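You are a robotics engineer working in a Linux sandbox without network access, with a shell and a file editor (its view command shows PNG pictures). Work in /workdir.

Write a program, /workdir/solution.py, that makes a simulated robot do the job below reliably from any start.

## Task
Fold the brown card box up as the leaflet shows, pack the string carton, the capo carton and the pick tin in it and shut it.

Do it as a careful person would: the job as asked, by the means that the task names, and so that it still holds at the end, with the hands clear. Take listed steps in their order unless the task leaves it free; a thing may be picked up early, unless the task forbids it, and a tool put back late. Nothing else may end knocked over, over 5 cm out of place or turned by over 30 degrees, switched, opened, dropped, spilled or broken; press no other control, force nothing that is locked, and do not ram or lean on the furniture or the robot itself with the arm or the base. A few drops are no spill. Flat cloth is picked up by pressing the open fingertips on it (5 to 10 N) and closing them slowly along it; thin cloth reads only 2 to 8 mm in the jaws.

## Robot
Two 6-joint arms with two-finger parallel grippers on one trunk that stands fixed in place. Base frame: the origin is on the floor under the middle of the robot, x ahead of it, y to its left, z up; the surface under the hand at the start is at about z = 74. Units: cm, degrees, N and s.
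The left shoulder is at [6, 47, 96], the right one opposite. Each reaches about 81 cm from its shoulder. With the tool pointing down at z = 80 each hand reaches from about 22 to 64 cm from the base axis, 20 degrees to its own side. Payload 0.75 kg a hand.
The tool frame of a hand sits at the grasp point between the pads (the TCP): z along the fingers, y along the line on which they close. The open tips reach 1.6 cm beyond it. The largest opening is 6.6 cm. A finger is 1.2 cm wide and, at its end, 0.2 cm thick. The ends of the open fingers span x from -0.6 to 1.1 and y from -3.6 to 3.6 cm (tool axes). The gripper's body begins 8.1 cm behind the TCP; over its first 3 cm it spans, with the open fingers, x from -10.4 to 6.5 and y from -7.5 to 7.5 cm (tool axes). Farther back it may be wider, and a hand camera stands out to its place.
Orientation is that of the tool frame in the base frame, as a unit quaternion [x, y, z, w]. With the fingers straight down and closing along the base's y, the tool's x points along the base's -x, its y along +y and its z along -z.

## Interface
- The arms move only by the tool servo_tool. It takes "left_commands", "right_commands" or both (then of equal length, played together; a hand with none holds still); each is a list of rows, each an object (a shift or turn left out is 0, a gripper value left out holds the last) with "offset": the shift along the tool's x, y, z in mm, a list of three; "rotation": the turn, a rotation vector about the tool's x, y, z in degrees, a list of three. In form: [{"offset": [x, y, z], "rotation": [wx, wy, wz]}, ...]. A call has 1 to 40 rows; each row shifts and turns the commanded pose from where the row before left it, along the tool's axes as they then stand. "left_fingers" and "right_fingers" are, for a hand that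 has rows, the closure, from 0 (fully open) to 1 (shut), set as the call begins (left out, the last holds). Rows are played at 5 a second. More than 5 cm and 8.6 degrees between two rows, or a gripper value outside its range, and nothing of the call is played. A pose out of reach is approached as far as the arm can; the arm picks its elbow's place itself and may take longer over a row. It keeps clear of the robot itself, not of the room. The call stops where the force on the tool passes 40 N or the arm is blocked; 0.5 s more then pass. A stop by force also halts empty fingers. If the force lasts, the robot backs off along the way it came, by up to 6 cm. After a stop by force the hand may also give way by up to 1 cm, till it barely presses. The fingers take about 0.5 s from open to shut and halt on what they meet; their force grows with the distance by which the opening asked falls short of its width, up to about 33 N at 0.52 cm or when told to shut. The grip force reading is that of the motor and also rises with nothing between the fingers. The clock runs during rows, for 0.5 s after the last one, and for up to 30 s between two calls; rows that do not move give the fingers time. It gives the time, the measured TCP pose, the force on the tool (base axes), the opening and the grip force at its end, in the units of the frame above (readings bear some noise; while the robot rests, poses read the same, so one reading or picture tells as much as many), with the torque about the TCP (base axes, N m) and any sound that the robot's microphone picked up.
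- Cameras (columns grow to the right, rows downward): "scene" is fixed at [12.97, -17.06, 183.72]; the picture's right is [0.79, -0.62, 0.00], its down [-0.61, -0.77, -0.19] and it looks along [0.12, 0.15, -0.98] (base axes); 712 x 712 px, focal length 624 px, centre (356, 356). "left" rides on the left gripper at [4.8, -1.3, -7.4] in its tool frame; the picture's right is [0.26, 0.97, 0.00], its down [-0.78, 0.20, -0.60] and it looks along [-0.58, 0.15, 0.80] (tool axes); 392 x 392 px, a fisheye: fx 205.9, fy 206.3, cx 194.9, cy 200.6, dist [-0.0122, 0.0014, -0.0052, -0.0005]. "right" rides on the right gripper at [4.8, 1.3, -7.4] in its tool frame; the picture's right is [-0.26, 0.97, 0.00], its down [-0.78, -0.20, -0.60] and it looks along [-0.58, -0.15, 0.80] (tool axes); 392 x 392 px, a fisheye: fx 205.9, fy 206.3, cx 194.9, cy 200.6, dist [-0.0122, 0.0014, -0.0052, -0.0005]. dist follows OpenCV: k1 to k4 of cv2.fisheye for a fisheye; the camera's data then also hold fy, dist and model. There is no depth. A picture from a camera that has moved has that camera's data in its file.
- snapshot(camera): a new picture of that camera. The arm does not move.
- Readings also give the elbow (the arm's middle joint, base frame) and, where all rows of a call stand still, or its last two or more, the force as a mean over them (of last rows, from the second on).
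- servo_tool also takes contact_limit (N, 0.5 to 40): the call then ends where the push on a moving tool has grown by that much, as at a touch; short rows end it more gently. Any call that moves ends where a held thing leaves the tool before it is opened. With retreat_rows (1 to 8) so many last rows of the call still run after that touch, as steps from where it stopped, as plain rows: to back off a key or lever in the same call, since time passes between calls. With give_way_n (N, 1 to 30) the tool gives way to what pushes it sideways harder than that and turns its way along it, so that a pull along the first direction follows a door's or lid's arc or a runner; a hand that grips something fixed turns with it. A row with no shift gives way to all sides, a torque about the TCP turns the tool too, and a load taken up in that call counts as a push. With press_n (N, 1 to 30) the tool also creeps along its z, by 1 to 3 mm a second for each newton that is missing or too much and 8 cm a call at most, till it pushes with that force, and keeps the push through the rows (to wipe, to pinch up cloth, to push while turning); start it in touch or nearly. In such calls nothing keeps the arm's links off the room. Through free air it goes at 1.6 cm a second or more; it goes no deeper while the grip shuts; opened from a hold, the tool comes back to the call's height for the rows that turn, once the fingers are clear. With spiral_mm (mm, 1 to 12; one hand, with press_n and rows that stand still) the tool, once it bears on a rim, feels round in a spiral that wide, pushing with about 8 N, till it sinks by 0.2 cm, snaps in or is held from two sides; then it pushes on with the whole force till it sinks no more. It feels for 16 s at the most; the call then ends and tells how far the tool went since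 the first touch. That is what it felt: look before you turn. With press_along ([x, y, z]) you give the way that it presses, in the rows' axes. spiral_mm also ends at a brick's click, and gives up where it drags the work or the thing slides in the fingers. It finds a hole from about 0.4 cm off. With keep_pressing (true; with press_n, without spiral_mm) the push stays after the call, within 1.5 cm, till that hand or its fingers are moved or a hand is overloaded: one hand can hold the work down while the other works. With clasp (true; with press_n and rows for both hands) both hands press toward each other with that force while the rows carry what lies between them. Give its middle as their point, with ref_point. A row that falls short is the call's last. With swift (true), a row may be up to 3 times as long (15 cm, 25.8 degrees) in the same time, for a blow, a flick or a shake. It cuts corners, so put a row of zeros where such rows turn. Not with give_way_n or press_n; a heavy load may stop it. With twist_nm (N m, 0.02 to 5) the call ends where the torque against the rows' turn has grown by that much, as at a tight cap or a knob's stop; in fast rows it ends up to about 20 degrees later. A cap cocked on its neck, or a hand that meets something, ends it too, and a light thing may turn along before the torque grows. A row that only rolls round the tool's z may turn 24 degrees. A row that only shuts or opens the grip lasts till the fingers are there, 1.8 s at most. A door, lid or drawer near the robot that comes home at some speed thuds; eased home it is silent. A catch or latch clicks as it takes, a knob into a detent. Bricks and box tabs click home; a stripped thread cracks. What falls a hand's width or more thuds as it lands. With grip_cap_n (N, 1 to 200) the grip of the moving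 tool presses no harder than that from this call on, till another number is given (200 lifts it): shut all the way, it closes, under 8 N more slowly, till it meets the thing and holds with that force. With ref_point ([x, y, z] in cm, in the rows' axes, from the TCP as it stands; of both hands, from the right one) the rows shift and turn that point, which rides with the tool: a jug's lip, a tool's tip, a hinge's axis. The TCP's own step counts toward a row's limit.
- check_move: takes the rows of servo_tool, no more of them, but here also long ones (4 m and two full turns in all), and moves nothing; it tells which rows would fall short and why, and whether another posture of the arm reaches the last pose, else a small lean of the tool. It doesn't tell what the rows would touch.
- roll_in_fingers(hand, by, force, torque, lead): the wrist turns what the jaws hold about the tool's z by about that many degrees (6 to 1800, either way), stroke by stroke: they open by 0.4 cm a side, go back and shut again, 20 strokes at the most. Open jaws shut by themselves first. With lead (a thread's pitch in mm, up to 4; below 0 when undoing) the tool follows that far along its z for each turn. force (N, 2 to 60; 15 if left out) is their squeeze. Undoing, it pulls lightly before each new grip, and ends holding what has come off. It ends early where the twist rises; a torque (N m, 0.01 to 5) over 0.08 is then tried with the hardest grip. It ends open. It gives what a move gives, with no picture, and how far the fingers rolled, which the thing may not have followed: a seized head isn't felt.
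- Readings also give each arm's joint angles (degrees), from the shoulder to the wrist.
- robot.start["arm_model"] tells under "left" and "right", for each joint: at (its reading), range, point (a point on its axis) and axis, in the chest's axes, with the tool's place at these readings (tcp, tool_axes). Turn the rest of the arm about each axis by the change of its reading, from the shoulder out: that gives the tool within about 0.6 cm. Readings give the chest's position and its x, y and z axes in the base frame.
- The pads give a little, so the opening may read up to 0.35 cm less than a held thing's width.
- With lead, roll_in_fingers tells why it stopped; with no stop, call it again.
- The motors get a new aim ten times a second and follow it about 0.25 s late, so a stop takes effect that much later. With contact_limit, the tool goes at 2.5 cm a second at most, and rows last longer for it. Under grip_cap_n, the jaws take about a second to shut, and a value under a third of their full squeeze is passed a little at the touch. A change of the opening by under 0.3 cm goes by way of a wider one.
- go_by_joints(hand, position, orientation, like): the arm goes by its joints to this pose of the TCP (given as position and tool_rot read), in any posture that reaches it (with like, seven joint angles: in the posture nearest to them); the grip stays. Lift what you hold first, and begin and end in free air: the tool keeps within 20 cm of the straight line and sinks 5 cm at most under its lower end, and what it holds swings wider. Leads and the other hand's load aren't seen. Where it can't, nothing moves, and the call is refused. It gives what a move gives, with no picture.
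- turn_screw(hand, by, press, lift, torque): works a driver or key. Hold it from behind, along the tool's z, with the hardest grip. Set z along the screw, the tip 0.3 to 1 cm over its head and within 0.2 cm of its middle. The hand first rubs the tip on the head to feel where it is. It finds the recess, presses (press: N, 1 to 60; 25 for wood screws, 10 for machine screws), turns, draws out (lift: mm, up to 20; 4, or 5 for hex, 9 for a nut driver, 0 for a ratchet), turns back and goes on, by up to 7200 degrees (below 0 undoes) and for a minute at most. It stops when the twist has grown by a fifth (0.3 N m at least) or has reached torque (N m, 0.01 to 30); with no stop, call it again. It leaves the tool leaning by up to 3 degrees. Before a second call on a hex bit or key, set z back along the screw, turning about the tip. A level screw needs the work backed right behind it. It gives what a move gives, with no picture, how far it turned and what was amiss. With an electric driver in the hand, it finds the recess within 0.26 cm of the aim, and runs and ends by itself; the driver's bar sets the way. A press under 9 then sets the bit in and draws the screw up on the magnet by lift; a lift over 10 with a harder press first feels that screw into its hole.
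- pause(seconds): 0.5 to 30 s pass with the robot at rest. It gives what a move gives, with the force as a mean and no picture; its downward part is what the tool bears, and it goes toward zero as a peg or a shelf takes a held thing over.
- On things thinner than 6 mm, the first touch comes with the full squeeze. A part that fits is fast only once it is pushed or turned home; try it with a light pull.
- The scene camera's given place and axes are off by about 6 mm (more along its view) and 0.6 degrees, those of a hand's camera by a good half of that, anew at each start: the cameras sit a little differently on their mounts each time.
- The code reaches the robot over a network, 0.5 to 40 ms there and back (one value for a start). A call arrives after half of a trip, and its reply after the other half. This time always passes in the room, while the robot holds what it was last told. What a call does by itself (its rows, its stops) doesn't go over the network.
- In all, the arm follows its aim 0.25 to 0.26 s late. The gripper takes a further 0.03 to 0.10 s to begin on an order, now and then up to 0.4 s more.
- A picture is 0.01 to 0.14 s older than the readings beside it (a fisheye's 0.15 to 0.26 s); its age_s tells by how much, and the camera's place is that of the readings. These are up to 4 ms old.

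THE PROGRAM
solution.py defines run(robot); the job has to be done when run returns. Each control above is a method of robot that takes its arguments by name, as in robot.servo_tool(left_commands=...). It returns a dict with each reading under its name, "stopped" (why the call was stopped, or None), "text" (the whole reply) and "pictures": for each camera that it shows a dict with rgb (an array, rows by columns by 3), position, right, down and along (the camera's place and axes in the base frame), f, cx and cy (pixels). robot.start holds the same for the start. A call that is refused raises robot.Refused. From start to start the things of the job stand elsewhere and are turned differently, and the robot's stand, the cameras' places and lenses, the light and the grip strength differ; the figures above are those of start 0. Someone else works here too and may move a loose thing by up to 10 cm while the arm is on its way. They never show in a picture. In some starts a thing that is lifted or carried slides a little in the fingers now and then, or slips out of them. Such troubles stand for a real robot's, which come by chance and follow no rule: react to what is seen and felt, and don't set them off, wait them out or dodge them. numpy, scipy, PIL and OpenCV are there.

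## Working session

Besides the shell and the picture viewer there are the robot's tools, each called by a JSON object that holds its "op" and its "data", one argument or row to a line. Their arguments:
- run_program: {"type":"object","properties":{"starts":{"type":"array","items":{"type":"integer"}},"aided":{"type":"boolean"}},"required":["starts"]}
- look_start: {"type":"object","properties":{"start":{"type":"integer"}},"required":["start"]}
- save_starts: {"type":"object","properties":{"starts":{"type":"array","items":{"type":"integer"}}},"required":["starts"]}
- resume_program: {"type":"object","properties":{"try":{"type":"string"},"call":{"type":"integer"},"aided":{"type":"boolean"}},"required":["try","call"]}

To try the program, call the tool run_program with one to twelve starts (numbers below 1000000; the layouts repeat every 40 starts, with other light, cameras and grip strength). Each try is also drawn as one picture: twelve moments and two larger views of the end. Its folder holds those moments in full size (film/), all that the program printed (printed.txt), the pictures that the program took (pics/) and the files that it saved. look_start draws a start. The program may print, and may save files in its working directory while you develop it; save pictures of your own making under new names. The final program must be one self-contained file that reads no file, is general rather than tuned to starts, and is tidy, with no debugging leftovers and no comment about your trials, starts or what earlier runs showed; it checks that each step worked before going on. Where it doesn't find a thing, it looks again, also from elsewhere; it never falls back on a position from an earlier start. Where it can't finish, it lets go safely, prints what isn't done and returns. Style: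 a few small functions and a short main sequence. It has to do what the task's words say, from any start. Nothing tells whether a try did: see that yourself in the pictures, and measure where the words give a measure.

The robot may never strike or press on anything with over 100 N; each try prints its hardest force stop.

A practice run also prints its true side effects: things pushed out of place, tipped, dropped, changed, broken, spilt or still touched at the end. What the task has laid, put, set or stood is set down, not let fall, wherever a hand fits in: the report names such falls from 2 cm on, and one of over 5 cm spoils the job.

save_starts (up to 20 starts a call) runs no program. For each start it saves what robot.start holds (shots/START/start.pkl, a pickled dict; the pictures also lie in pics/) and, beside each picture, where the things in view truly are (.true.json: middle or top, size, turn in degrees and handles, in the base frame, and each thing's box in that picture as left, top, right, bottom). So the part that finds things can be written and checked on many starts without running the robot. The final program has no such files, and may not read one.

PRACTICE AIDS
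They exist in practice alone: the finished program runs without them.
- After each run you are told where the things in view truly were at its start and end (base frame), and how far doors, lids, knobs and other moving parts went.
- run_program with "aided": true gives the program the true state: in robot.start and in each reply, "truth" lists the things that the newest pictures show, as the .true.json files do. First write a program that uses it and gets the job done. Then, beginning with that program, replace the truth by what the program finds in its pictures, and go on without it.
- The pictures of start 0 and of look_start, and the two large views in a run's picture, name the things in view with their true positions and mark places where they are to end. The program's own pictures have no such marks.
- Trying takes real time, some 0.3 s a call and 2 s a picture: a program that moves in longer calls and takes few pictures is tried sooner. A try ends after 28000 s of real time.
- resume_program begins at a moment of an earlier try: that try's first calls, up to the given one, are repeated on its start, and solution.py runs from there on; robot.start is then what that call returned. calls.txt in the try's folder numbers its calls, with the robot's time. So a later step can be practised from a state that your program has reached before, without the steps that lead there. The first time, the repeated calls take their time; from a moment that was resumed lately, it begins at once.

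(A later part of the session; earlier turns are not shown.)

```bash
cd /workdir; cat src/b_see.py
```

```text
# ---------------------------------------------------------------- seeing

class Picture:
    def __init__(self, cam, pose):
        self.cam, self.pose, self.tinted = cam, pose, {}
        self.rgb = cv2.GaussianBlur(cam["rgb"].astype(np.float32), (0, 0), 0.7)
        self.fisheye = cam.get("model") == "fisheye"

    @property
    def eye(self):
        return self.pose[:3, 3]

    def pixels(self, points):
        cam, (x, y, z) = self.cam, np.moveaxis(apply(np.linalg.inv(self.pose), points), -1, 0)
        if self.fisheye:
            r = np.hypot(x, y) + 1e-9
            t = np.minimum(np.arctan2(r, z), 1.4)
            scale = t * np.polyval([*cam["dist"][::-1], 1], t * t) / r
        else:
            scale = 1 / np.maximum(z, 1)
        return np.stack([cam["cx"] + cam["f"] * scale * x, cam["cy"] + cam.get("fy", cam["f"]) * scale * y], -1)

    def shows(self, points):
        uv, size = self.pixels(points), np.array(self.rgb.shape[1::-1])
        inside = ((uv > 3) & (uv < size - 4)).all(-1)
        return inside & (np.linalg.norm(uv / size - 0.5, axis=-1) < 0.53) if self.fisheye else inside

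    def sample(self, tint, points):
        if tint not in self.tinted:
            self.tinted[tint] = np.float32(tint(*np.moveaxis(self.rgb, -1, 0)))
        return cv2.remap(self.tinted[tint], np.float32(self.pixels(points)), None, cv2.INTER_LINEAR)


def grid(x, y, z):
    return np.stack(np.meshgrid(x, y, [z], indexing="ij"), -1)[:, :, 0]


class Thing:
    """Hinged slabs on the table. parts: name -> (parent, point on the hinge, hinge axis, convex outline)."""

    def __init__(self, parts, thickness, tint):
        self.parts, self.half, self.tint = parts, thickness / 2, tint
        self.pose, self.angles = frame(origin=(38, 0, TABLE + self.half)), dict.fromkeys(parts, 0.0)
        self.bounds, rim = [], []
        for i, (*_, outline) in enumerate(parts.values()):
            corners = np.pad(np.array(outline, float), ((0, 0), (0, 1)))
            sides = np.roll(corners, -1, 0) - corners
            normals = unit(np.cross(sides, UP))
            normals *= np.sign(dot(normals, corners - corners.mean(0)))[:, None]
            self.bounds.append((normals, dot(normals, corners)))
            for corner, side, normal in zip(corners, sides, normals):
                n = int(np.linalg.norm(side) / 0.5)
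                rim += [(i, corner + side * (k + 0.5) / n, normal) for k in range(n)]
        self.part, self.rim, self.normals = map(np.array, zip(*rim))

    def frames(self, **angles):
        """Each part's frame, with the hinges at their known angles or at those given."""
        F, angles = {None: self.pose}, {**self.angles, **angles}
        for name, (parent, point, axis, _) in self.parts.items():
            R, pivot = turn(angles[name] * np.array([*axis, 0])), np.array([*point, 0])
            F[name] = F[parent] @ frame(R, pivot - R @ pivot)
        return {name: F[name] for name in self.parts}

    def placed(self, part, local):
        T = np.array(list(self.frames().values()))[part]
        return dot(T[:, :3, :3], local[:, None]) + T[:, :3, 3]

    def silhouette(self, eye):
        """The rim points that stand against the table as seen from the eye: part, own place, place, outward way."""
        F = np.array(list(self.frames().values()))
        R, middle = F[self.part, :3, :3], self.placed(self.part, self.rim)
        normal, up, view = dot(R, self.normals[:, None]), R[:, :, 2], eye - middle
        face = -self.half * np.sign(dot(view, normal) * dot(view, up))[:, None]
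        points = middle + face * up
        out = unit(np.cross(eye - points, np.cross(up, normal)))
        out *= np.sign(dot(out, 0.5 * normal + face * up))[:, None]
        clear = np.ones(len(points), bool)
        for G, (normals, limits) in zip(np.linalg.inv(F), self.bounds):
            for beside in (0.05, 0.55):
                start, ray = apply(G, eye), (points + beside * out - eye) @ G[:3, :3].T
                hit = start - ray * (start[2] / ray[:, 2:])
                clear &= (hit @ normals.T > limits).any(1) | (start[2] * ray[:, 2] > 0)
        return self.part[clear], (self.rim + face * UP)[clear], points[clear], out[clear]


def steps_down(picture, thing, reach):
    """Looks across the silhouette for the strongest step down of the thing's tint, within so many pixels."""
    part, local, points, out = thing.silhouette(picture.eye)
    pixel = out * np.linalg.norm(points - picture.eye, axis=1, keepdims=True) / picture.cam["f"]
    offsets = np.arange(-reach, reach + 0.1, 0.25)
    profile = picture.sample(thing.tint, points[:, None] + pixel[:, None] * offsets[:, None])
    drop = profile[:, :-8] - profile[:, 8:]
    edge = points + pixel * offsets[4:-4][drop.argmax(1), None]
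    planes = unit(np.cross(np.cross(points - picture.eye, out), edge - picture.eye)) @ picture.pose[:3, :3]
    shown = picture.shows(points) & picture.shows(edge)
    return drop.max(1)[shown], (part[shown], local[shown], planes[shown])


def find_edges(picture, thing, reach):
    drop, edges = steps_down(picture, thing, reach if picture.fisheye else max(3, reach / 2))
    return [e[drop > 15] for e in edges]


def misfit(picture, thing, edges):
    """How many pixels each rim point lies off the plane through the camera and the edge that was found for it."""
    part, local, planes = edges
    return picture.cam["f"] * dot(planes, unit(apply(np.linalg.inv(picture.pose), thing.placed(part, local))))


def fit(thing, pictures, change, spread, reaches=(16, 8, 4, 3)):
    """Finds the change, of about the given spread, that lays the silhouette on the edges. Gives those that agree."""
    def errors(v):
        change(v)
        return np.concatenate([misfit(picture, thing, e) for picture, e in zip(pictures, edges)] + [v / spread])
    v = np.zeros(len(spread))
    for reach in reaches:
        edges = [find_edges(picture, thing, reach) for picture in pictures]
        v = least_squares(errors, v, loss="cauchy", f_scale=reach / 6, xtol=1e-3, ftol=1e-4).x
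        change(v)
    return [[e[np.abs(misfit(picture, thing, found)) < 1] for e in found] for picture, found in zip(pictures, edges)]


def fit_thing(thing, pictures, hinges=()):
    """Refines the thing's place and these hinges' angles; gives the number of edges that agree."""
    pose, angles = thing.pose, thing.angles

    def change(v):
        thing.pose = slid(pose, v)
        thing.angles = {**angles, **{name: angles[name] + a for name, a in zip(hinges, v[3:])}}
    return sum(len(part) for part, *_ in fit(thing, pictures, change, np.array([0.5, 0.5, 1.5] + [2.0] * len(hinges))))


def fit_camera(thing, picture, spread=(10, 1)):
    pose = picture.pose

    def change(v):
        picture.pose = pose @ nudge(v)
    return fit(thing, [picture], change, np.repeat(spread, 3), (20, 12, 6, 4, 3))[0]


def search(thing, picture, radius, yaws, cell=0.5):
    """Moves the thing to where its silhouette best matches the picture, within a radius and among these turns."""
    start, size, n = thing.pose, int((np.abs(thing.rim).max() + 4) / cell), int(radius / cell)
    span = cell * np.arange(-size - n, size + n + 1)
    table = grid(start[0, 3] + span, start[1, 3] + span, TABLE)
    slope = np.stack(np.gradient(cv2.GaussianBlur(picture.sample(thing.tint, table), (0, 0), 1.2), cell), -1)
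    slope *= (cv2.erode(np.uint8(picture.shows(table)), np.ones((7, 7))) / (np.linalg.norm(slope, axis=-1) + 8))[..., None]
    found = []
    for yaw in yaws:
        thing.pose = slid(start, (0, 0, yaw))
        *_, points, out = thing.silhouette(picture.eye)
        cast = picture.eye + (points - picture.eye) * (TABLE - picture.eye[2]) / (points[:, 2:] - picture.eye[2])
        at = np.round((cast - start[:3, 3])[:, :2] / cell).astype(int)
        kept = np.abs(at).max(1) <= size
        template = np.zeros((2 * size + 1, 2 * size + 1, 2), np.float32)
        np.add.at(template, tuple(at[kept].T + size), -unit(out[kept, :2]))
        score = cv2.matchTemplate(np.float32(slope), template, cv2.TM_CCORR)
        found.append((score.max(), *cell * (np.array(np.unravel_index(score.argmax(), score.shape)) - n), yaw))
    thing.pose = slid(start, max(found)[1:])


def support(thing, pictures):
    return sum(np.sum(np.tanh(steps_down(picture, thing, 3)[0] / 30) - 0.3) for picture in pictures)


# ---------------------------------------------------------------- the things

def mirrored(points):
    return list(points) + [(-x, y) for x, y in points[::-1]]


def blank_panels():
    """The flat blank: x across it, toward the robot once it is placed, and y toward the lid."""
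    panels = {"base": (None, (0, 0), (1, 0), mirrored([(9.65, -8.65), (9.65, 8.65)])),
              "front": ("base", (0, -8.65), (-1, 0), mirrored([(9.78, -13.97), (9.78, -8.65)])),
              "top": ("front", (0, -13.97), (-1, 0), mirrored([(9.38, -14.62), (9.38, -13.97)])),
              "inner": ("top", (0, -14.62), (-1, 0), mirrored([(9.1, -19.87), (9.38, -14.62)])),
              "back": ("base", (0, 8.65), (1, 0), mirrored([(9.78, 8.65), (9.78, 13.96)])),
              "lid": ("back", (0, 13.96), (1, 0), mirrored([(9.2, 13.96), (9.2, 30.26)])),
              "flap": ("lid", (0, 30.26), (1, 0), mirrored([(8.8, 30.26), (7.6, 34.75)]))}
    side = [(9.65, -8.31), (15, -8.31), (15, 8.31), (9.65, 8.31)]
    ear = [(10.02, 8.31), (14.82, 8.31), (14.82, 12.35), (13.85, 14.3), (10.02, 14.3)]
    wing = [(9.2, 14.6), (10.8, 15.3), (12.05, 16.55), (13.05, 18.1), (13.78, 19.7), (13.78, 27.8), (9.2, 29.65)]
    for s, where in ((1, "near"), (-1, "far")):
        panels[f"{where} side"] = ("base", (9.65 * s, -5.5), (0, -s), [(x * s, y) for x, y in side])
        panels[f"{where} wing"] = ("lid", (9.2 * s, 25.5), (0, -s), [(x * s, y) for x, y in wing])
        for e, end in ((-1, "front"), (1, "back")):
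            panels[f"{where} {end} ear"] = (f"{where} side", (9.65 * s, 8.31 * e), (e, 0), [(x * s, y * e) for x, y in ear])
    return panels


def brown(r, g, b):
    return 1.25 * r - b


def vivid(r, g, b):
    top = np.maximum(np.maximum(r, g), b)
    return 100 * np.log(2 * top - np.minimum(np.minimum(r, g), b) + 30)


def purple(r, g, b):
    return (b > 1.3 * g + 10) & (r > 1.08 * g)


def green(r, g, b):
    return (g > 1.25 * r + 8) & (g > 0.95 * b)


def red(r, g, b):
    return (r > 1.5 * g + 15) & (r > 1.5 * b) & (g < 1.35 * b + 10)


class Item(Thing):
    """A thing to pack, gripped across its own y. spot: its place in the box."""

    def __init__(self, name, colour, outline, spot):
        super().__init__({name: (None, (0, 0), (1, 0), outline)}, 1.7, vivid)
        self.name, self.colour, self.spot = name, colour, spot
        self.length, self.width = np.ptp(outline, axis=0)
        self.round, self.packed = self.length - self.width < 0.5, False

    def patches(self, picture, cell=0.5):
        """Places on the table that show the thing's colour, the strongest first."""
        table = grid(np.arange(18, 78, cell), np.arange(-68, 68, cell), TABLE + self.half)
        share = picture.sample(self.colour, table) * picture.shows(table)
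        blob = cv2.GaussianBlur(share, (0, 0), 1.5 / cell) - cv2.GaussianBlur(share, (0, 0), 4 / cell)
        peaks = (blob == cv2.dilate(blob, np.ones((15, 15)))) & (blob > 0.02)
        return table[peaks][np.argsort(-blob[peaks])[:3]]

    def locate(self, picture, around=()):
        """Looks for the thing's shape where its colour shows, then around the given places."""
        known = self.pose
        for place in [*self.patches(picture), *around]:
            self.pose = frame(origin=place)
            search(self, picture, 3.5, [0] if self.round else range(0, 180, 6), cell=0.3)
            if fit_thing(self, [picture]) > 0.55 * len(self.rim):
                return True
        self.pose = known
        return False


def goods():
    return [Item("string carton", purple, mirrored([(4.75, -2.5), (4.75, 2.5)]), (3.0, 3.0)),
            Item("capo carton", green, mirrored([(4.25, -2.0), (4.25, 2.0)]), (3.0, -3.1)),
            Item("pick tin", red, [2.6 * np.array(cs(a)) for a in range(0, 360, 15)], (-5.2, 0))]
```

```bash
cd /workdir; cat cal.py; echo ------; cat acts.py; echo ------; cat acts2.py
```

```text
class Unfinished(Exception):
    pass


def lying(x, y, yaw):
    return frame(rz(yaw), [x, y, TABLE + CARD / 2])


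def place(B):
    return np.array([*B[:2, 3], np.degrees(np.arctan2(B[1, 0], B[0, 0]))])


def spot_blank(cam, C):
    return max((fit_blank(cam, np.linalg.inv(C) @ B, (20, 12, 6, 4, 3) if cam.get("model") else (8, 5, 3))
                for B in blank_guesses(cam, C)), key=lambda fit: len(fit[1][0]))


def own(arm, x, y, z, facing=180, lean=(0, 0)):
    """A pose given for the left arm, mirrored for the right."""
    return hand(frame(np.diag([1, SIGN[arm.side], 1])), (x, y, z), cs(facing), lean)


def rest(arm):
    return own(arm, 30, 27, 98)


def solve_arms(B, views, touches, trust=1.0):
    """Fits each arm's joint offsets, shoulder and camera mount, and the blank's place, to views of it and touches on it."""
    def errors(v):
        out = [(v[:3] - place(B)) / trust]
        for arm, w in zip(views, v[3:].reshape(-1, 15)):
            arm.offset, arm.shift, arm.mount = w[:6], w[6:9], arm.drawn_mount @ nudge(w[9:])
            out += [misfit(cam, np.linalg.inv(arm.true_pose(q) @ arm.mount) @ lying(*v[:3]), *edges) / 4 for q, cam, edges in views[arm]]
            out += [[(apply(arm.true_pose(q), TIP)[2] - TABLE - CARD) / 0.04 for q in touches[arm]], w / np.repeat([2.5, 2.5, 0.3, 0.5, 0.5], 3)]
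        return np.concatenate(out)
    best = least_squares(errors, np.r_[place(B), np.zeros(15 * len(views))]).x
    errors(best)
    for arm in views:
        arm.aim = arm.true_pose(arm.goal)
    return lying(*best[:3])


VIEWS = [(31, 12, 92, 180, (0, 0)), (36, 24, 86, 110, (0, 0)), (38, 12, 88, 70, (0, 25)), (42, 12, 90, 10, (10, 0)),
         (36, -2, 90, 100, (0, 25)), (36, -4, 90, 250, (0, 10)), (38, 8, 88, 200, (0, -22)), (32, 4, 86, 170, (-15, 15))]


def calibrate(rig, B):
    views, touches, first = {arm: [] for arm in rig.arms.values()}, {arm: [] for arm in rig.arms.values()}, B
    for arm in views:
        rig.swing(arm, rest(arm))
    for arm in views:
        for view in VIEWS:
            rig.move({arm: [own(arm, *view)]}, pace=4.5, wait=2)
            cam = rig.snapshot(arm.side)
            X, edges = fit_blank(cam, np.linalg.inv(arm.pose @ arm.mount) @ B)
            if len(edges[0]) < 100:
                X, edges = max((X, edges), spot_blank(cam, arm.pose @ arm.mount), key=lambda fit: len(fit[1][0]))
            if len(edges[0]) >= 100:
                views[arm].append((arm.joints, cam, edges))
                B = solve_arms(first, views, touches)
        rig.move({arm: [rest(arm)]}, pace=4.5)
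    for arm in views:
        for spot in ((0,0),(5,-6),(-4,12)):
            T = hand(B, (*spot, 0.14), B[:2, :2].T @ (-1, 0), B[:2, :2].T @ (0, 10 * SIGN[arm.side]))
            if apply(T,TIP)[0]<28 or np.hypot(T[0,3]-6,T[1,3]-47*SIGN[arm.side])>62: continue
            rig.move({arm: [shifted(T, 6 * UP), shifted(T, 1.5 * UP)]}, grip={arm: 1})
            rig.move({arm: [(shifted(T, -0.1 * UP), -3 * UP)]}, pace=0.5, wait=1)
            log('touch', apply(arm.pose, TIP), arm.force)
            touches[arm].append(arm.joints)
            rig.move({arm: [shifted(T, 6 * UP)]})
        rig.move({arm: [rest(arm)]}, pace=4.5, grip={arm: 0})
    return solve_arms(first, views, touches, TRUST)


TRUST = 1.0
------


def closure(width):
    return float(np.clip(1 - width / (2 * JAW), 0, 1))


def tips(T, width=2 * JAW):
    return apply(T, [TIP + [0, e * width / 2, 0] for e in (1, -1)])


def travel(rig, goals, height=8, grip=None):
    def over(T):
        return shifted(T, max(0, TABLE + height - tips(T)[:, 2].min()) * UP)
    rig.move({arm: [over(arm.aim), over(T), T] for arm, T in goals.items()}, grip=grip)


def press(rig, goals, force):
    rig.move({arm: [(T, -3 * UP)] for arm, T in goals.items()}, pace=0.4, wait=1)
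    for arm in goals:
        arm.stay()
    rig.move({arm: [(arm.aim, -force * UP)] for arm in goals})


def rise(rig, *arms, by=2):
    for arm in arms:
        arm.stay()
    rig.move({arm: [shifted(arm.aim, by * UP)] for arm in arms}, pace=1)


def hold(rig, arm, B, spot, lean=25, force=18, height=CARD/2):
    """Pins the card to the table with shut fingertips, the hand leaning to its own side."""
    T = hand(B, (*spot, height), (1, 0), (0, lean))
    travel(rig, {arm: shifted(T, UP)}, grip={arm: 1}); rig.settle(arm)
    press(rig, {arm: T}, force)
    rig.show('hold',arm)


def crease(B, point, out):
    """A frame on a crease: x points out along the flat panel, z up."""
    return B @ frame(rz(np.degrees(np.arctan2(out[1], out[0]))), [*point, 0])


def stance(arm, H, u, h, roll=0, finger=0, tilt=0):
    """The jaws across the crease H, with the point `finger` out from their middle at (u, h)."""
    way = np.sign(H[:2, 1] @ [-1, SIGN[arm.side]])
    return hand(H, (u, 0, h), (0, way), (-roll, way * tilt), (finger, 0))


def prise(rig, arm, H, length, squeeze=14, roll=36, down=18, back=5):
    """Pinches a panel between its rim and a fingertip pressed behind its crease, and rolls it up about that tip."""
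    inset = min(0.9, JAW - length / 2)
    half = min(JAW, (length + inset + 0.7) / 2)
    lean = np.degrees(0.17 / (length + inset))
    out, T = H[:3, 0], stance(arm, H, -inset, CARD / 2, -lean, -half)
    rig.move({arm: [shifted(T, 0.8 * UP)]}, pace=1.5, grip={arm: closure(2 * half)}, grip_cap_n=8)
    rig.settle(arm)
    press(rig, {arm: T}, 12)
    rig.show(f'down w{arm.width}',arm)
    rig.move({arm: [(arm.aim, arm.push)]}, wait=5, grip={arm: closure(length)})
    rig.show(f'shut w{arm.width} f{rig.reading[arm.side + "_finger_force"]}',arm)
    arm.stay()
    half, push = arm.width / 2, -down * UP - back * out
    u, _, h = apply(np.linalg.inv(H) @ arm.pose, TIP) - half * np.array([1, 0, -cs(lean)[1]])
    rig.move({arm: [(stance(arm, H, u, h, -1.8 * lean, -half), push)]}, wait=1)
    rig.show(f'set w{arm.width}',arm)
    rig.move({arm: [(arm.aim, push)] * 3 + [(stance(arm, H, u, h, a, -half), push) for a in np.linspace(0, roll, 6)]},
             pace=0.8, wait=15, grip={arm: closure(length - 0.55)}, grip_cap_n=squeeze)
    rig.show(f'rolled w{arm.width} f{rig.reading[arm.side + "_finger_force"]}',arm)
    held, half = rig.reading[arm.side + "_finger_force"] > 2, arm.width / 2
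    rig.move({arm: [(arm.aim, -5 * UP)]}, grip={arm: closure(arm.width + 0.5)})
    rig.move({arm: [stance(arm, H, u - 0.3, h + 1, roll, -half)]}, pace=1)
    rig.move({arm: [stance(arm, H, length - 5.9, h + 1.2, a, -JAW) for a in (roll / 2, 0)]}, pace=1.5, grip={arm: 0})
    rig.show(f'rest {held}',arm)
    return held


def fold_over(rig, arm, H, length, angle, seconds, tilt=25, stiff=0.04, roll=0):
    """Pushes a raised panel round its crease with the outer finger and holds it there till the card has set."""
    def at(a, back=0):
        c, s = cs(a)
        r = length - 1.1
        u, h = (length * c + 0.14 * s - 0.25 * c, max(0.6, length * s - 1.1 - 0.3 * c)) if a < 90 else (r * c + 0.14 * s, r * s - 0.14 * c)
        return stance(arm, H, u + back, h, roll, JAW, tilt), (back == 0) * stiff * a * H[:3, :3] @ [-s, 0, c]
    rig.move({arm: [at(0, 0.8), at(0)]}, pace=0.8, grip={arm: 0})
    for aa in ((15,25,35,45),(60,75,90),[a for a in (105,120,135,150) if a<angle]+[angle]):
        rig.move({arm: [at(a) for a in aa]}, pace=0.7);rig.show(f'fold {aa[-1]}',arm)
    rig.move({arm: [(arm.aim, arm.push)]}, wait=int(5 * seconds));rig.show('held',arm)
    rig.move({arm: [at(a, 0.01) for a in (150, 135, 120, 105, 90) if a<angle] + [at(90, 1.5), shifted(at(90, 1.5)[0], 3 * UP)]}, pace=1.5)


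def lift_panel(rig, arm, hinge, out, length):
    travel(rig,{arm:stance(arm,crease(rig.B,hinge,out),length-2.9,7)})
    for _ in range(3):
        rig.snap()
        H=crease(rig.B,hinge,out)
        rig.move({arm:[stance(arm,H,length-2.9,2.5)]},grip={arm:0})
        if prise(rig, arm, H, length): return True
------

def ear_grip(B, name, angle, side=86, r=4.3, h=3.2):
    s, e = (1 if name[-1] == "+" else -1), (1 if name[0] == "b" else -1)
    F = B @ panel_frames({"side" + name[-1]: side, name: angle})[name]
    way = np.sign(s * B[0, 0])
    R = tool(F[:3, :3] @ [-s, 0, 0], F[:3, :3] @ [0, e * way, 0])
    return frame(R, apply(F, (s * (9.65 + h), e * (8.31 + r), 0)) - R @ TIP)
def fold_ear(rig,arm,B,name,angle=150,seconds=6):
    travel(rig,{arm:ear_grip(B,name,0)},grip={arm:0});rig.settle(arm);rig.show('at',arm)
    rig.move({arm:[arm.aim]},grip={arm:1},grip_cap_n=20,wait=4);rig.show(f'gripped {arm.width}',arm)
    for aa in ((15,30,45),(60,75,90),(105,120,135,angle)):
        rig.move({arm:[ear_grip(B,name,a) for a in aa]},pace=1.5);rig.show(f'ear {aa[-1]} w{arm.width}',arm)
    rig.move({arm:[arm.aim]},wait=int(seconds*5));rig.show('held',arm)
    rig.move({arm:[ear_grip(B,name,a) for a in (135,120,105,90)]},pace=1.5)
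    rig.move({arm:[arm.aim,arm.aim,shifted(arm.aim,4*UP)]},grip={arm:closure(2.5)},grip_cap_n=200);rig.show('let go',arm)
def drag(g,arm,d,force=10):
    d=np.array([*d,0.]);T=arm.aim
    g.move({arm:[(T,-force*UP),(shifted(T,d),-force*UP+unit(d)*0.4*force)]},pace=0.5);arm.stay();g.move({arm:[(arm.aim,-force*UP)]});g.snap();g.show('dragged',arm)

def close_front(rig,arm,B):
    H=crease(B,(-5,-8.65),(0,-1))
    def at(u,h,lean,finger=0,push=(0,0)): return stance(arm,H,u,h,-lean,finger),H[:3,:3]@[push[0],0,push[1]]
    def go(tag,P,w=None,**k):
        ok=rig.move({arm:P},grip=None if w is None else {arm:closure(w)},**{'pace':0.8,**k});rig.show(f'{tag} w{arm.width} f{rig.reading[arm.side+"_finger_force"]}',arm)
    go('ready',[at(13,3,20),at(13,0.5,45)],0,pace=2)
    go('under',[at(10.8,0.4,45)])
    for r,a in ((10.3,12),(9.7,28),(9.0,45),(8.6,65)): go(f'arc {a}',[at(r*cs(a)[0],r*cs(a)[1],45,0,(-2*cs(a)[1],2*cs(a)[0]))])
    go('lean',[at(3.7,7.9,60,0,(-2,0))])
    for w in (2.5,5): go('open',[at(3.7,7.9,60,-w/2,(-2,0))],w,pace=2)
    go('push',[at(3,4.1,60,2.5,(-2,0))])
    go('push',[at(0.45,4.2,60,2.5,(-3,0))],wait=5)
    for l,h in ((45,4.2),(30,4.1),(18,3.8),(10,3.2)): go(f'roll {l}',[at(0.4,h,l,2.5,(-3,-2))])
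    go('down',[at(0.4,2.2,5,2.5,(-3,-2))])
    go('shut',[at(0.3,1.8,0,0.45,(-2,0))],0,pace=0.45,wait=8,grip_cap_n=20)
    arm.stay();go('ease',[(arm.aim,-2*UP)],0,wait=2,grip_cap_n=9)
    R=rig.R;rise(rig,R,by=7);rig.snap();rig.mark('clamped')
    B=rig.B
    def top(u,h,f=0): return hand(B,(7,-8.65+u,h),(0,1),(0,25)),-f*UP
    rig.move({R:[top(9,9),top(0.45,6.8)]},pace=2);rig.settle(R);rig.show('over',R)
    for f in (3,8,14,20):
        rig.move({R:[top(0.45,5.5,f)]},pace=0.4,wait=2);rig.snap();rig.show(f'press {f}',R);log(rig.ang['top'],rig.ang['inner'])
    rise(rig,R);rig.move({R:[top(12,12)]})
    rig.move({arm:[arm.aim]},grip={arm:closure(3)},wait=3)
    rise(rig,arm,by=6);rig.snap();rig.show('up',arm)

def carry_box(g,L,goal):
    B=g.B;G=hand(B,(0,-8.32,2.5),(1,0))
    travel(g,{L:shifted(G,4*UP)},grip={L:closure(3.5)});g.settle(L)
    g.move({L:[G]},pace=1.5);g.move({L:[G]},grip={L:1},grip_cap_n=20,wait=5);g.show(f'grip {L.width}',L)
    L.stay();g.move({L:[shifted(goal@np.linalg.inv(B)@L.aim,0.1*UP)]},pace=1);g.settle(L)
    g.move({L:[L.aim]},grip={L:closure(3)},wait=3);rise(g,L,by=5);g.snap();g.show('carried',L)

def pack(g,arm,name,spot,facing):
    g.snap();t=g.things[name];log(t)
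    y=t['yaw']+90*(name=='pick tin')*0
    own_f=(SIGN[arm.side]*y-90)%180+90 if name!='pick tin' else 180
    T=hand(np.eye(4),(*t['centre'][:2],TABLE+0.35),cs(SIGN[arm.side]*own_f))
    travel(g,{arm:shifted(T,3*UP)},grip={arm:0});g.settle(arm);g.move({arm:[T]},pace=1.5)
    g.move({arm:[T]},grip={arm:1},grip_cap_n=15,wait=5);w=arm.width;g.show(f'grip {w}',arm)
    U=hand(g.B,(*spot,0.14+0.4),facing)
    travel(g,{arm:shifted(U,7*UP)},height=9);g.settle(arm);g.move({arm:[U]},pace=1.2,wait=2);g.show(f'down {arm.width}',arm)
    g.move({arm:[U]},grip={arm:closure(w+0.7)},wait=3);rise(g,arm,by=8);g.snap();log(np.linalg.inv(g.B)@[*g.things[name]['centre'],1],g.things[name]['yaw'])

def shut_lid(g,L,R):
    B=g.B
    T=hand(B,(0,-8.45,5.5),(0,-1),(0,-35));travel(g,{L:shifted(T,UP)},grip={L:1});g.settle(L);press(g,{L:T},8);g.snap();g.show('hold',L)
    B=g.B
    def lid(back,l): return B@panel_frames({'back':back,'lid':l})['lid']
    def wing(back,l,up=0): return hand(lid(back,l),(-9.2,24,2.2+up),(0,1),(0,35))
    travel(g,{R:wing(0,0,4)},grip={R:closure(4)});g.settle(R);g.move({R:[wing(0,0)]},pace=1.5);g.move({R:[R.aim]},grip={R:1},grip_cap_n=15,wait=5);g.show('wing',R)
    for a in (20,40,60): g.move({R:[wing(b,b/6) for b in (a-15,a-10,a-5,a)]},pace=1.5);g.snap();g.show(f'lift {a}',R)
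    g.move({R:[R.aim]},wait=15)
    g.move({R:[wing(b,b/6) for b in (50,40,30,22)]},pace=2)
    g.move({R:[R.aim]},grip={R:closure(2.5)},wait=2);g.move({R:[wing(22,4,6)]});g.snap();g.show('let go',R)
    g.move({R:[hand(B,(0,36,18),(1,0),(0,30)),hand(B,(0,34,1.2),(1,0),(0,50))]},grip={R:1});g.snap();g.show('behind',R);g.mark('behind')
    push_lid(g,L,R)
def push_lid(g,L,R):
    B=g.B
    def at(back,l,d,f=0): return hand(B,apply(panel_frames({'back':back,'lid':l})['lid'],(0,13.96+d,-0.3)),(1,0),(0,50)),-f*UP
    for w in ((3,1,14.5),(20,10,14.5),(35,22,14),(50,35,11),(62,48,8),(75,58,6),(85,68,6),(88,76,6),(89,82,6),(90,87,6),(90,91,6,3)):
        g.move({R:[at(*w)]},pace=1);g.snap();g.show(f'push {w}',R)
        if np.linalg.norm(R.force)>22: break
    g.move({R:[(R.aim,R.push)]},wait=40);g.snap();g.show('held',R)
    rise(g,R,by=6);g.snap();g.show('free',R);rise(g,L,by=3);g.move({L:[rest(L)],R:[rest(R)]},wait=30);g.snap();g.show('end')
```

```bash
cd /workdir; cat dev.py; echo ------; cat e28.py; echo ------; cat e29.py; echo -----; cat build.py L vt.py sheet.py; echo ----
```

```text
import pickle
np.set_printoptions(precision=2,suppress=True,linewidth=200)
def log(*a):
    with open('log.txt','a') as f: print(*a,file=f)
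OFF={'left':np.array([0.5,-0.86,1.07,-0.57,-1.91,-0.53]),'right':np.array([0.65,0.19,-0.08,-1.05,-1.04,3.29])}
SHORT={'right side':'side+','left side':'side-','right front ear':'fear+','left front ear':'fear-','right back ear':'bear+','left back ear':'bear-','front wall':'front','wall top':'top','inner wall':'inner','back wall':'back','lid':'lid','lid flap':'flap','right lid wing':'wing+','left lid wing':'wing-'}
class Dev(Rig):
    def __init__(s,robot,state=None):
        if state: robot.start['pictures']={k:dict(position=[0,0,0],right=[1,0,0],down=[0,1,0],along=[0,0,1]) for k in SIGN}
        Rig.__init__(s,robot);s.n=0;s.ang={};s.things={};s.last={};s.note(robot.start)
        for k,a in s.arms.items():
            if state: a.__dict__.update(state[k])
        if state: s.n=state['n'];s.ang={**state['ang'],**s.ang}
        s.L,s.R=s.arms['left'],s.arms['right']
    def take(s,r):
        Rig.take(s,r);s.n+=1;s.note(r)
        for l in r['text'].split('\n'):
            if any(w in l for w in ('stopped','reach','sound','hear','click','clear','left the')): log('  !',s.n,l[:170])
        for k,a in s.arms.items():
            q=read_joints(r,k)
            if (abs(q[4])<14 or abs(q[3])>125) and s.last.get(k)!=round(q[4]): log('  ! wrist',k,q);s.last[k]=round(q[4])
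    def note(s,r):
        for t in r.get('truth',[]):
            n=t['name'][15:];s.things[t['name']]=t
            if n in SHORT: s.ang[SHORT[n]]=t['now']
            if t['name']=='brown card box': s.B=frame(rz(t['yaw']),[*t['centre'][:2],74.14]);s.box=(t['centre'],t['yaw'],t['tilt'])
        try:
            d=np.array(s.things['brown card box front wall']['pivot'])-s.things['brown card box back wall']['pivot'];y=np.degrees(np.arctan2(d[1],d[0]))+90
            if abs((y-s.box[1]+180)%360-180)<0.9: s.B[:3,:3]=rz(y)
        except KeyError: pass
    def show(s,tag,*arms):
        o=f'{s.n} {tag}: '
        for a in arms:
            T=np.linalg.inv(s.B)@a.pose
            tips=[apply(T,TIP+[0,e*a.width/2,0]) for e in ((1,-1) if a.width>1 else (0,))]
            o+=f"{a.side[0]} {' '.join(map(str,tips))} e{s.B[:3,:3].T@(a.pose[:3,3]-a.aim[:3,3])} F{(s.B[:3,:3].T@a.force).round().astype(int)} "
        d={k:round(v) for k,v in s.ang.items() if abs(v-s.last.get(k,0))>1};s.last.update({k:s.ang[k] for k in d})
        b=(*s.box[0][:2],s.box[1],s.box[2] or '');log(o.replace('  ',' ').replace('[ ','['),*(b if b!=s.last.get('b') else ()),d or '');s.last['b']=b
    def snapshot(s,c): return s.snap(c)
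    def snap(s,c='scene'):
        r=s.robot.snapshot(camera=c);s.n+=1;s.note(r);return r['pictures'][c]
    def mark(s,name):
        pickle.dump({'n':s.n,'ang':s.ang,**{k:a.__dict__ for k,a in s.arms.items()}},open(name+'.pkl','wb'));log('MARK',name,s.n,{k:round(v) for k,v in s.ang.items() if abs(v)>1})
------
def tuck(g,L,R):
    B=g.B
    def at(back,l,d,f=0): return hand(B,apply(panel_frames({'back':back,'lid':l})['lid'],(0,13.96+d,-0.3)),(1,0),(0,50)),-f*UP
    def left(y,z): return hand(B,(0,y,z),(1,0),(0,-55))
    g.move({R:[at(*w) for w in ((3,1,14.5),(20,10,14.5),(35,22,14),(50,35,11),(62,48,8),(75,58,6),(84,65,6))]},pace=1);g.snap();g.show('half',R)
    rise(g,L,by=0.7);g.move({L:[hand(B,(0,-12,7),(0,-1),(0,-35)),left(-14,9)]});g.snap();g.show('left off',L,R);g.mark('half')
    g.move({R:[at(88,76,6)]},pace=1);g.snap();g.show('low',R)
    for p in ((-11,8.6),(-9,8.2),(-7.6,7.8),(-6.9,7.6)):
        g.move({L:[left(*p)]},pace=1);g.snap();g.show(f'flap {p}',L,R)
    g.move({R:[at(89,83,6)],L:[left(-7.1,6.6)]},pace=1);g.snap();g.show('in',L,R)
    g.move({L:[left(-11,8)]},pace=1);g.snap();g.show('off',L,R)
    for w in ((90,87,6),(90,91,6,3),(90,91,6,8)):
        g.move({R:[at(*w)]},pace=1);g.snap();g.show(f'push {w}',R)
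    g.move({R:[(R.aim,R.push)]},wait=40);g.snap();g.show('held',R)
    rise(g,R,by=6);g.snap();g.show('free',R);g.move({L:[rest(L)],R:[rest(R)]},wait=30);g.snap();g.show('end');log(g.ang)
push_lid=tuck
def run(robot):
    g=Dev(robot,STATE);L,R=g.L,g.R;g.snap();g.show('start',L,R)
    g.swing(L,rest(L))
    for x,P in ((37,[((-9.2,25.5),(-1,0),4.58,25,0,144)]),(40,[((9.2,25.5),(1,0),4.58,25,0,150),((0,30.26),(0,1),4.49,0,0,110)])):
        carry_box(g,L,lying(x,8,180));travel(g,{L:rest(L)})
        for h,o,Ln,*_ in P:
            lift_panel(g,R,h,o,Ln);rise(g,R,by=4)
        travel(g,{R:hand(g.B,(0,30,10),(1,0),(0,20))})
        hold(g,L,g.B,(0,16),lean=-38);g.snap()
        for h,o,Ln,tilt,roll,a in P:
            H=crease(g.B,h,o)
            travel(g,{R:stance(R,H,Ln+0.8,1.5,roll,JAW,tilt)},grip={R:0});g.snap()
            fold_over(g,R,crease(g.B,h,o),Ln,a,5,tilt,0.035,roll);g.snap();g.show('done',R)
        rise(g,L);travel(g,{R:rest(R)});g.snap()
    carry_box(g,L,lying(35,-2,180));travel(g,{L:rest(L)})
    pack(g,R,'string carton',(-3.3,3.0),(1,0))
    pack(g,R,'capo carton',(-3.3,-3.1),(1,0));travel(g,{R:rest(R)})
    pack(g,L,'pick tin',(5,0),(1,0));travel(g,{L:rest(L)})
    g.swing(R,rest(R));g.swing(L,rest(L));g.snap()
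    g.mark('packed')
    if min(g.ang['wing+'],g.ang['wing-'])<85: return
    shut_lid(g,L,R)
------
def run(robot):
    g=Dev(robot,STATE);L,R=g.L,g.R;g.snap();g.show('start',L,R)
    B=g.B
    def corner(y,z=7.0,f=0): return hand(B,(0,y,z),(1,0),(0,42),(0,-2.8)),-f*UP
    def left(y,z,f=0): return hand(B,(0,y,z),(1,0),(0,-55)),B[:3,:3]@[0,f,0]
    g.move({L:[left(-11,2.5),left(-9,2.5)]},pace=1)
    g.move({R:[hand(B,(0,15,9),(1,0),(0,50))]});g.move({R:[corner(14)]},grip={R:closure(5.6)},grip_cap_n=200);g.snap();g.show('back',R)
    g.move({R:[corner(7),corner(4.5,7,1.5)]},pace=1);g.settle(R);g.snap();g.show('low',L,R)
    g.move({L:[left(-13,3.5),left(-13.5,9.2)]});g.snap();g.show('up',L,R)
    for p in ((-9.3,9.2),(-8,8.8,2),(-7,8.5,3),(-6.2,8.4,3)):
        g.move({L:[left(*p)]},pace=1);g.snap();g.show(f'flap {p}',L,R)
    for z,p in ((6.6,(-6.5,7.3,3)),(6.15,(-7.1,6.3,3))):
        g.move({R:[corner(4.4,z,2)],L:[left(*p)]},pace=0.7);g.snap();g.show('in',L,R)
    g.move({L:[left(-11,8)]},pace=1);g.snap();g.show('off',L,R)
    def top(z,f=0): return hand(B,(0,-6,z),(1,0),(0,-35)),-f*UP
    g.move({L:[left(-11,11),top(11)]})
    for z,f in ((7,1),(6,2),(5.45,3),(5.45,7)):
        g.move({L:[top(z,f)]},pace=0.5);g.snap();g.show(f'push {z}',L)
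    g.move({R:[corner(8,9)]},wait=30);g.snap();g.show('held',L)
    rise(g,L,by=6);g.snap();g.show('free',L);g.move({L:[rest(L)],R:[rest(R)]},wait=30);g.snap();g.show('end');log(g.ang)
    robot.pause(seconds=30);g.snap();log(g.ang)
-----
import sys,glob,pickle
# build.py exp.py [run mark]
s=''.join(open(f).read() for f in ('kin.py','model.py','rig.py','see.py','cal.py','dev.py','acts.py','acts2.py',sys.argv[1]))
st='None'
if len(sys.argv)>2:
    d=glob.glob(f'runs/{sys.argv[2]}*')[0];b=open(f'{d}/{sys.argv[3]}.pkl','rb').read();st=f'pickle.loads({b!r})';print(d,'call',pickle.loads(b)['n'])
open('solution.py','w').write(s+f'\nSTATE={st}\n')
#!/bin/bash
cat $(ls -d runs/* | tail -1)/log.txt | cut -c1-220
import json,pickle,numpy as np,cv2
def truth(s):
    T={}
    for c in ['scene','left','right']:
        d=json.load(open(f'shots/{s}/pics/000_{c}.true.json'))
        for t in d['things']: T[t['name']]=t
    return T
def start(s): return pickle.load(open(f'shots/{s}/start.pkl','rb'))
def project(cam,P):
    d=np.asarray(P,float)-np.asarray(cam['position'])
    x=d@np.asarray(cam['right']);y=d@np.asarray(cam['down']);z=d@np.asarray(cam['along'])
    if cam.get('model')=='fisheye':
        r=np.hypot(x,y)+1e-9;th=np.arctan2(r,z);k=cam['dist']
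        td=th*(1+k[0]*th**2+k[1]*th**4+k[2]*th**6+k[3]*th**8)
        return np.stack([cam['cx']+cam['f']*td*x/r,cam['cy']+cam['fy']*td*y/r],-1)
    return np.stack([cam['cx']+cam['f']*x/z,cam['cy']+cam['f']*y/z],-1)
def ortho(cam,c,yaw,w,h,res,z=74.3):
    a=np.radians(yaw);u,v=np.meshgrid(np.arange(-w/2,w/2,res),np.arange(-h/2,h/2,res))
    # picture right = box +y ; picture down = box +x
    X=c[0]+v*np.cos(a)-u*np.sin(a);Y=c[1]+v*np.sin(a)+u*np.cos(a)
    p=project(cam,np.stack([X,Y,np.full_like(X,z)],-1)).astype(np.float32)
    return cv2.remap(cam['rgb'],p[...,0],p[...,1],cv2.INTER_CUBIC)
import sys,glob,cv2,numpy as np,os
# usage: sheet.py [run] pattern cols crop(x0,y0,x1,y1 or -) scale
run,pat,cols,crop,sc=sys.argv[1:6]
if run=='-': run=sorted(glob.glob('runs/*'))[-1]
else: run=glob.glob(f'runs/{run}*')[0]
fs=[f for f in sorted(glob.glob(f'{run}/{pat}.png')) if '/000_' not in f]
if len(sys.argv)>6: fs=eval('fs'+sys.argv[6])
ims=[]
for f in fs:
    im=cv2.imread(f)
    if crop!='-' and im.shape[0]>400: x0,y0,x1,y1=map(int,crop.split(','));im=im[y0:y1,x0:x1]
    im=cv2.resize(im,None,fx=float(sc),fy=float(sc),interpolation=cv2.INTER_AREA if float(sc)<1 else cv2.INTER_CUBIC)
    if ims and im.shape!=ims[0].shape:
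        k=min(ims[0].shape[0]/im.shape[0],ims[0].shape[1]/im.shape[1]);t=cv2.resize(im,None,fx=k,fy=k)[:ims[0].shape[0],:ims[0].shape[1]];im=np.zeros_like(ims[0]);im[:t.shape[0],:t.shape[1]]=t
    cv2.putText(im,os.path.basename(f)[:-4],(4,16),0,0.55,(0,255,255),2);ims.append(im)
c=int(cols)
while len(ims)%c: ims.append(np.zeros_like(ims[0]))
cv2.imwrite('v/a.png',np.vstack([np.hstack(ims[i:i+c]) for i in range(0,len(ims),c)]))
----
```

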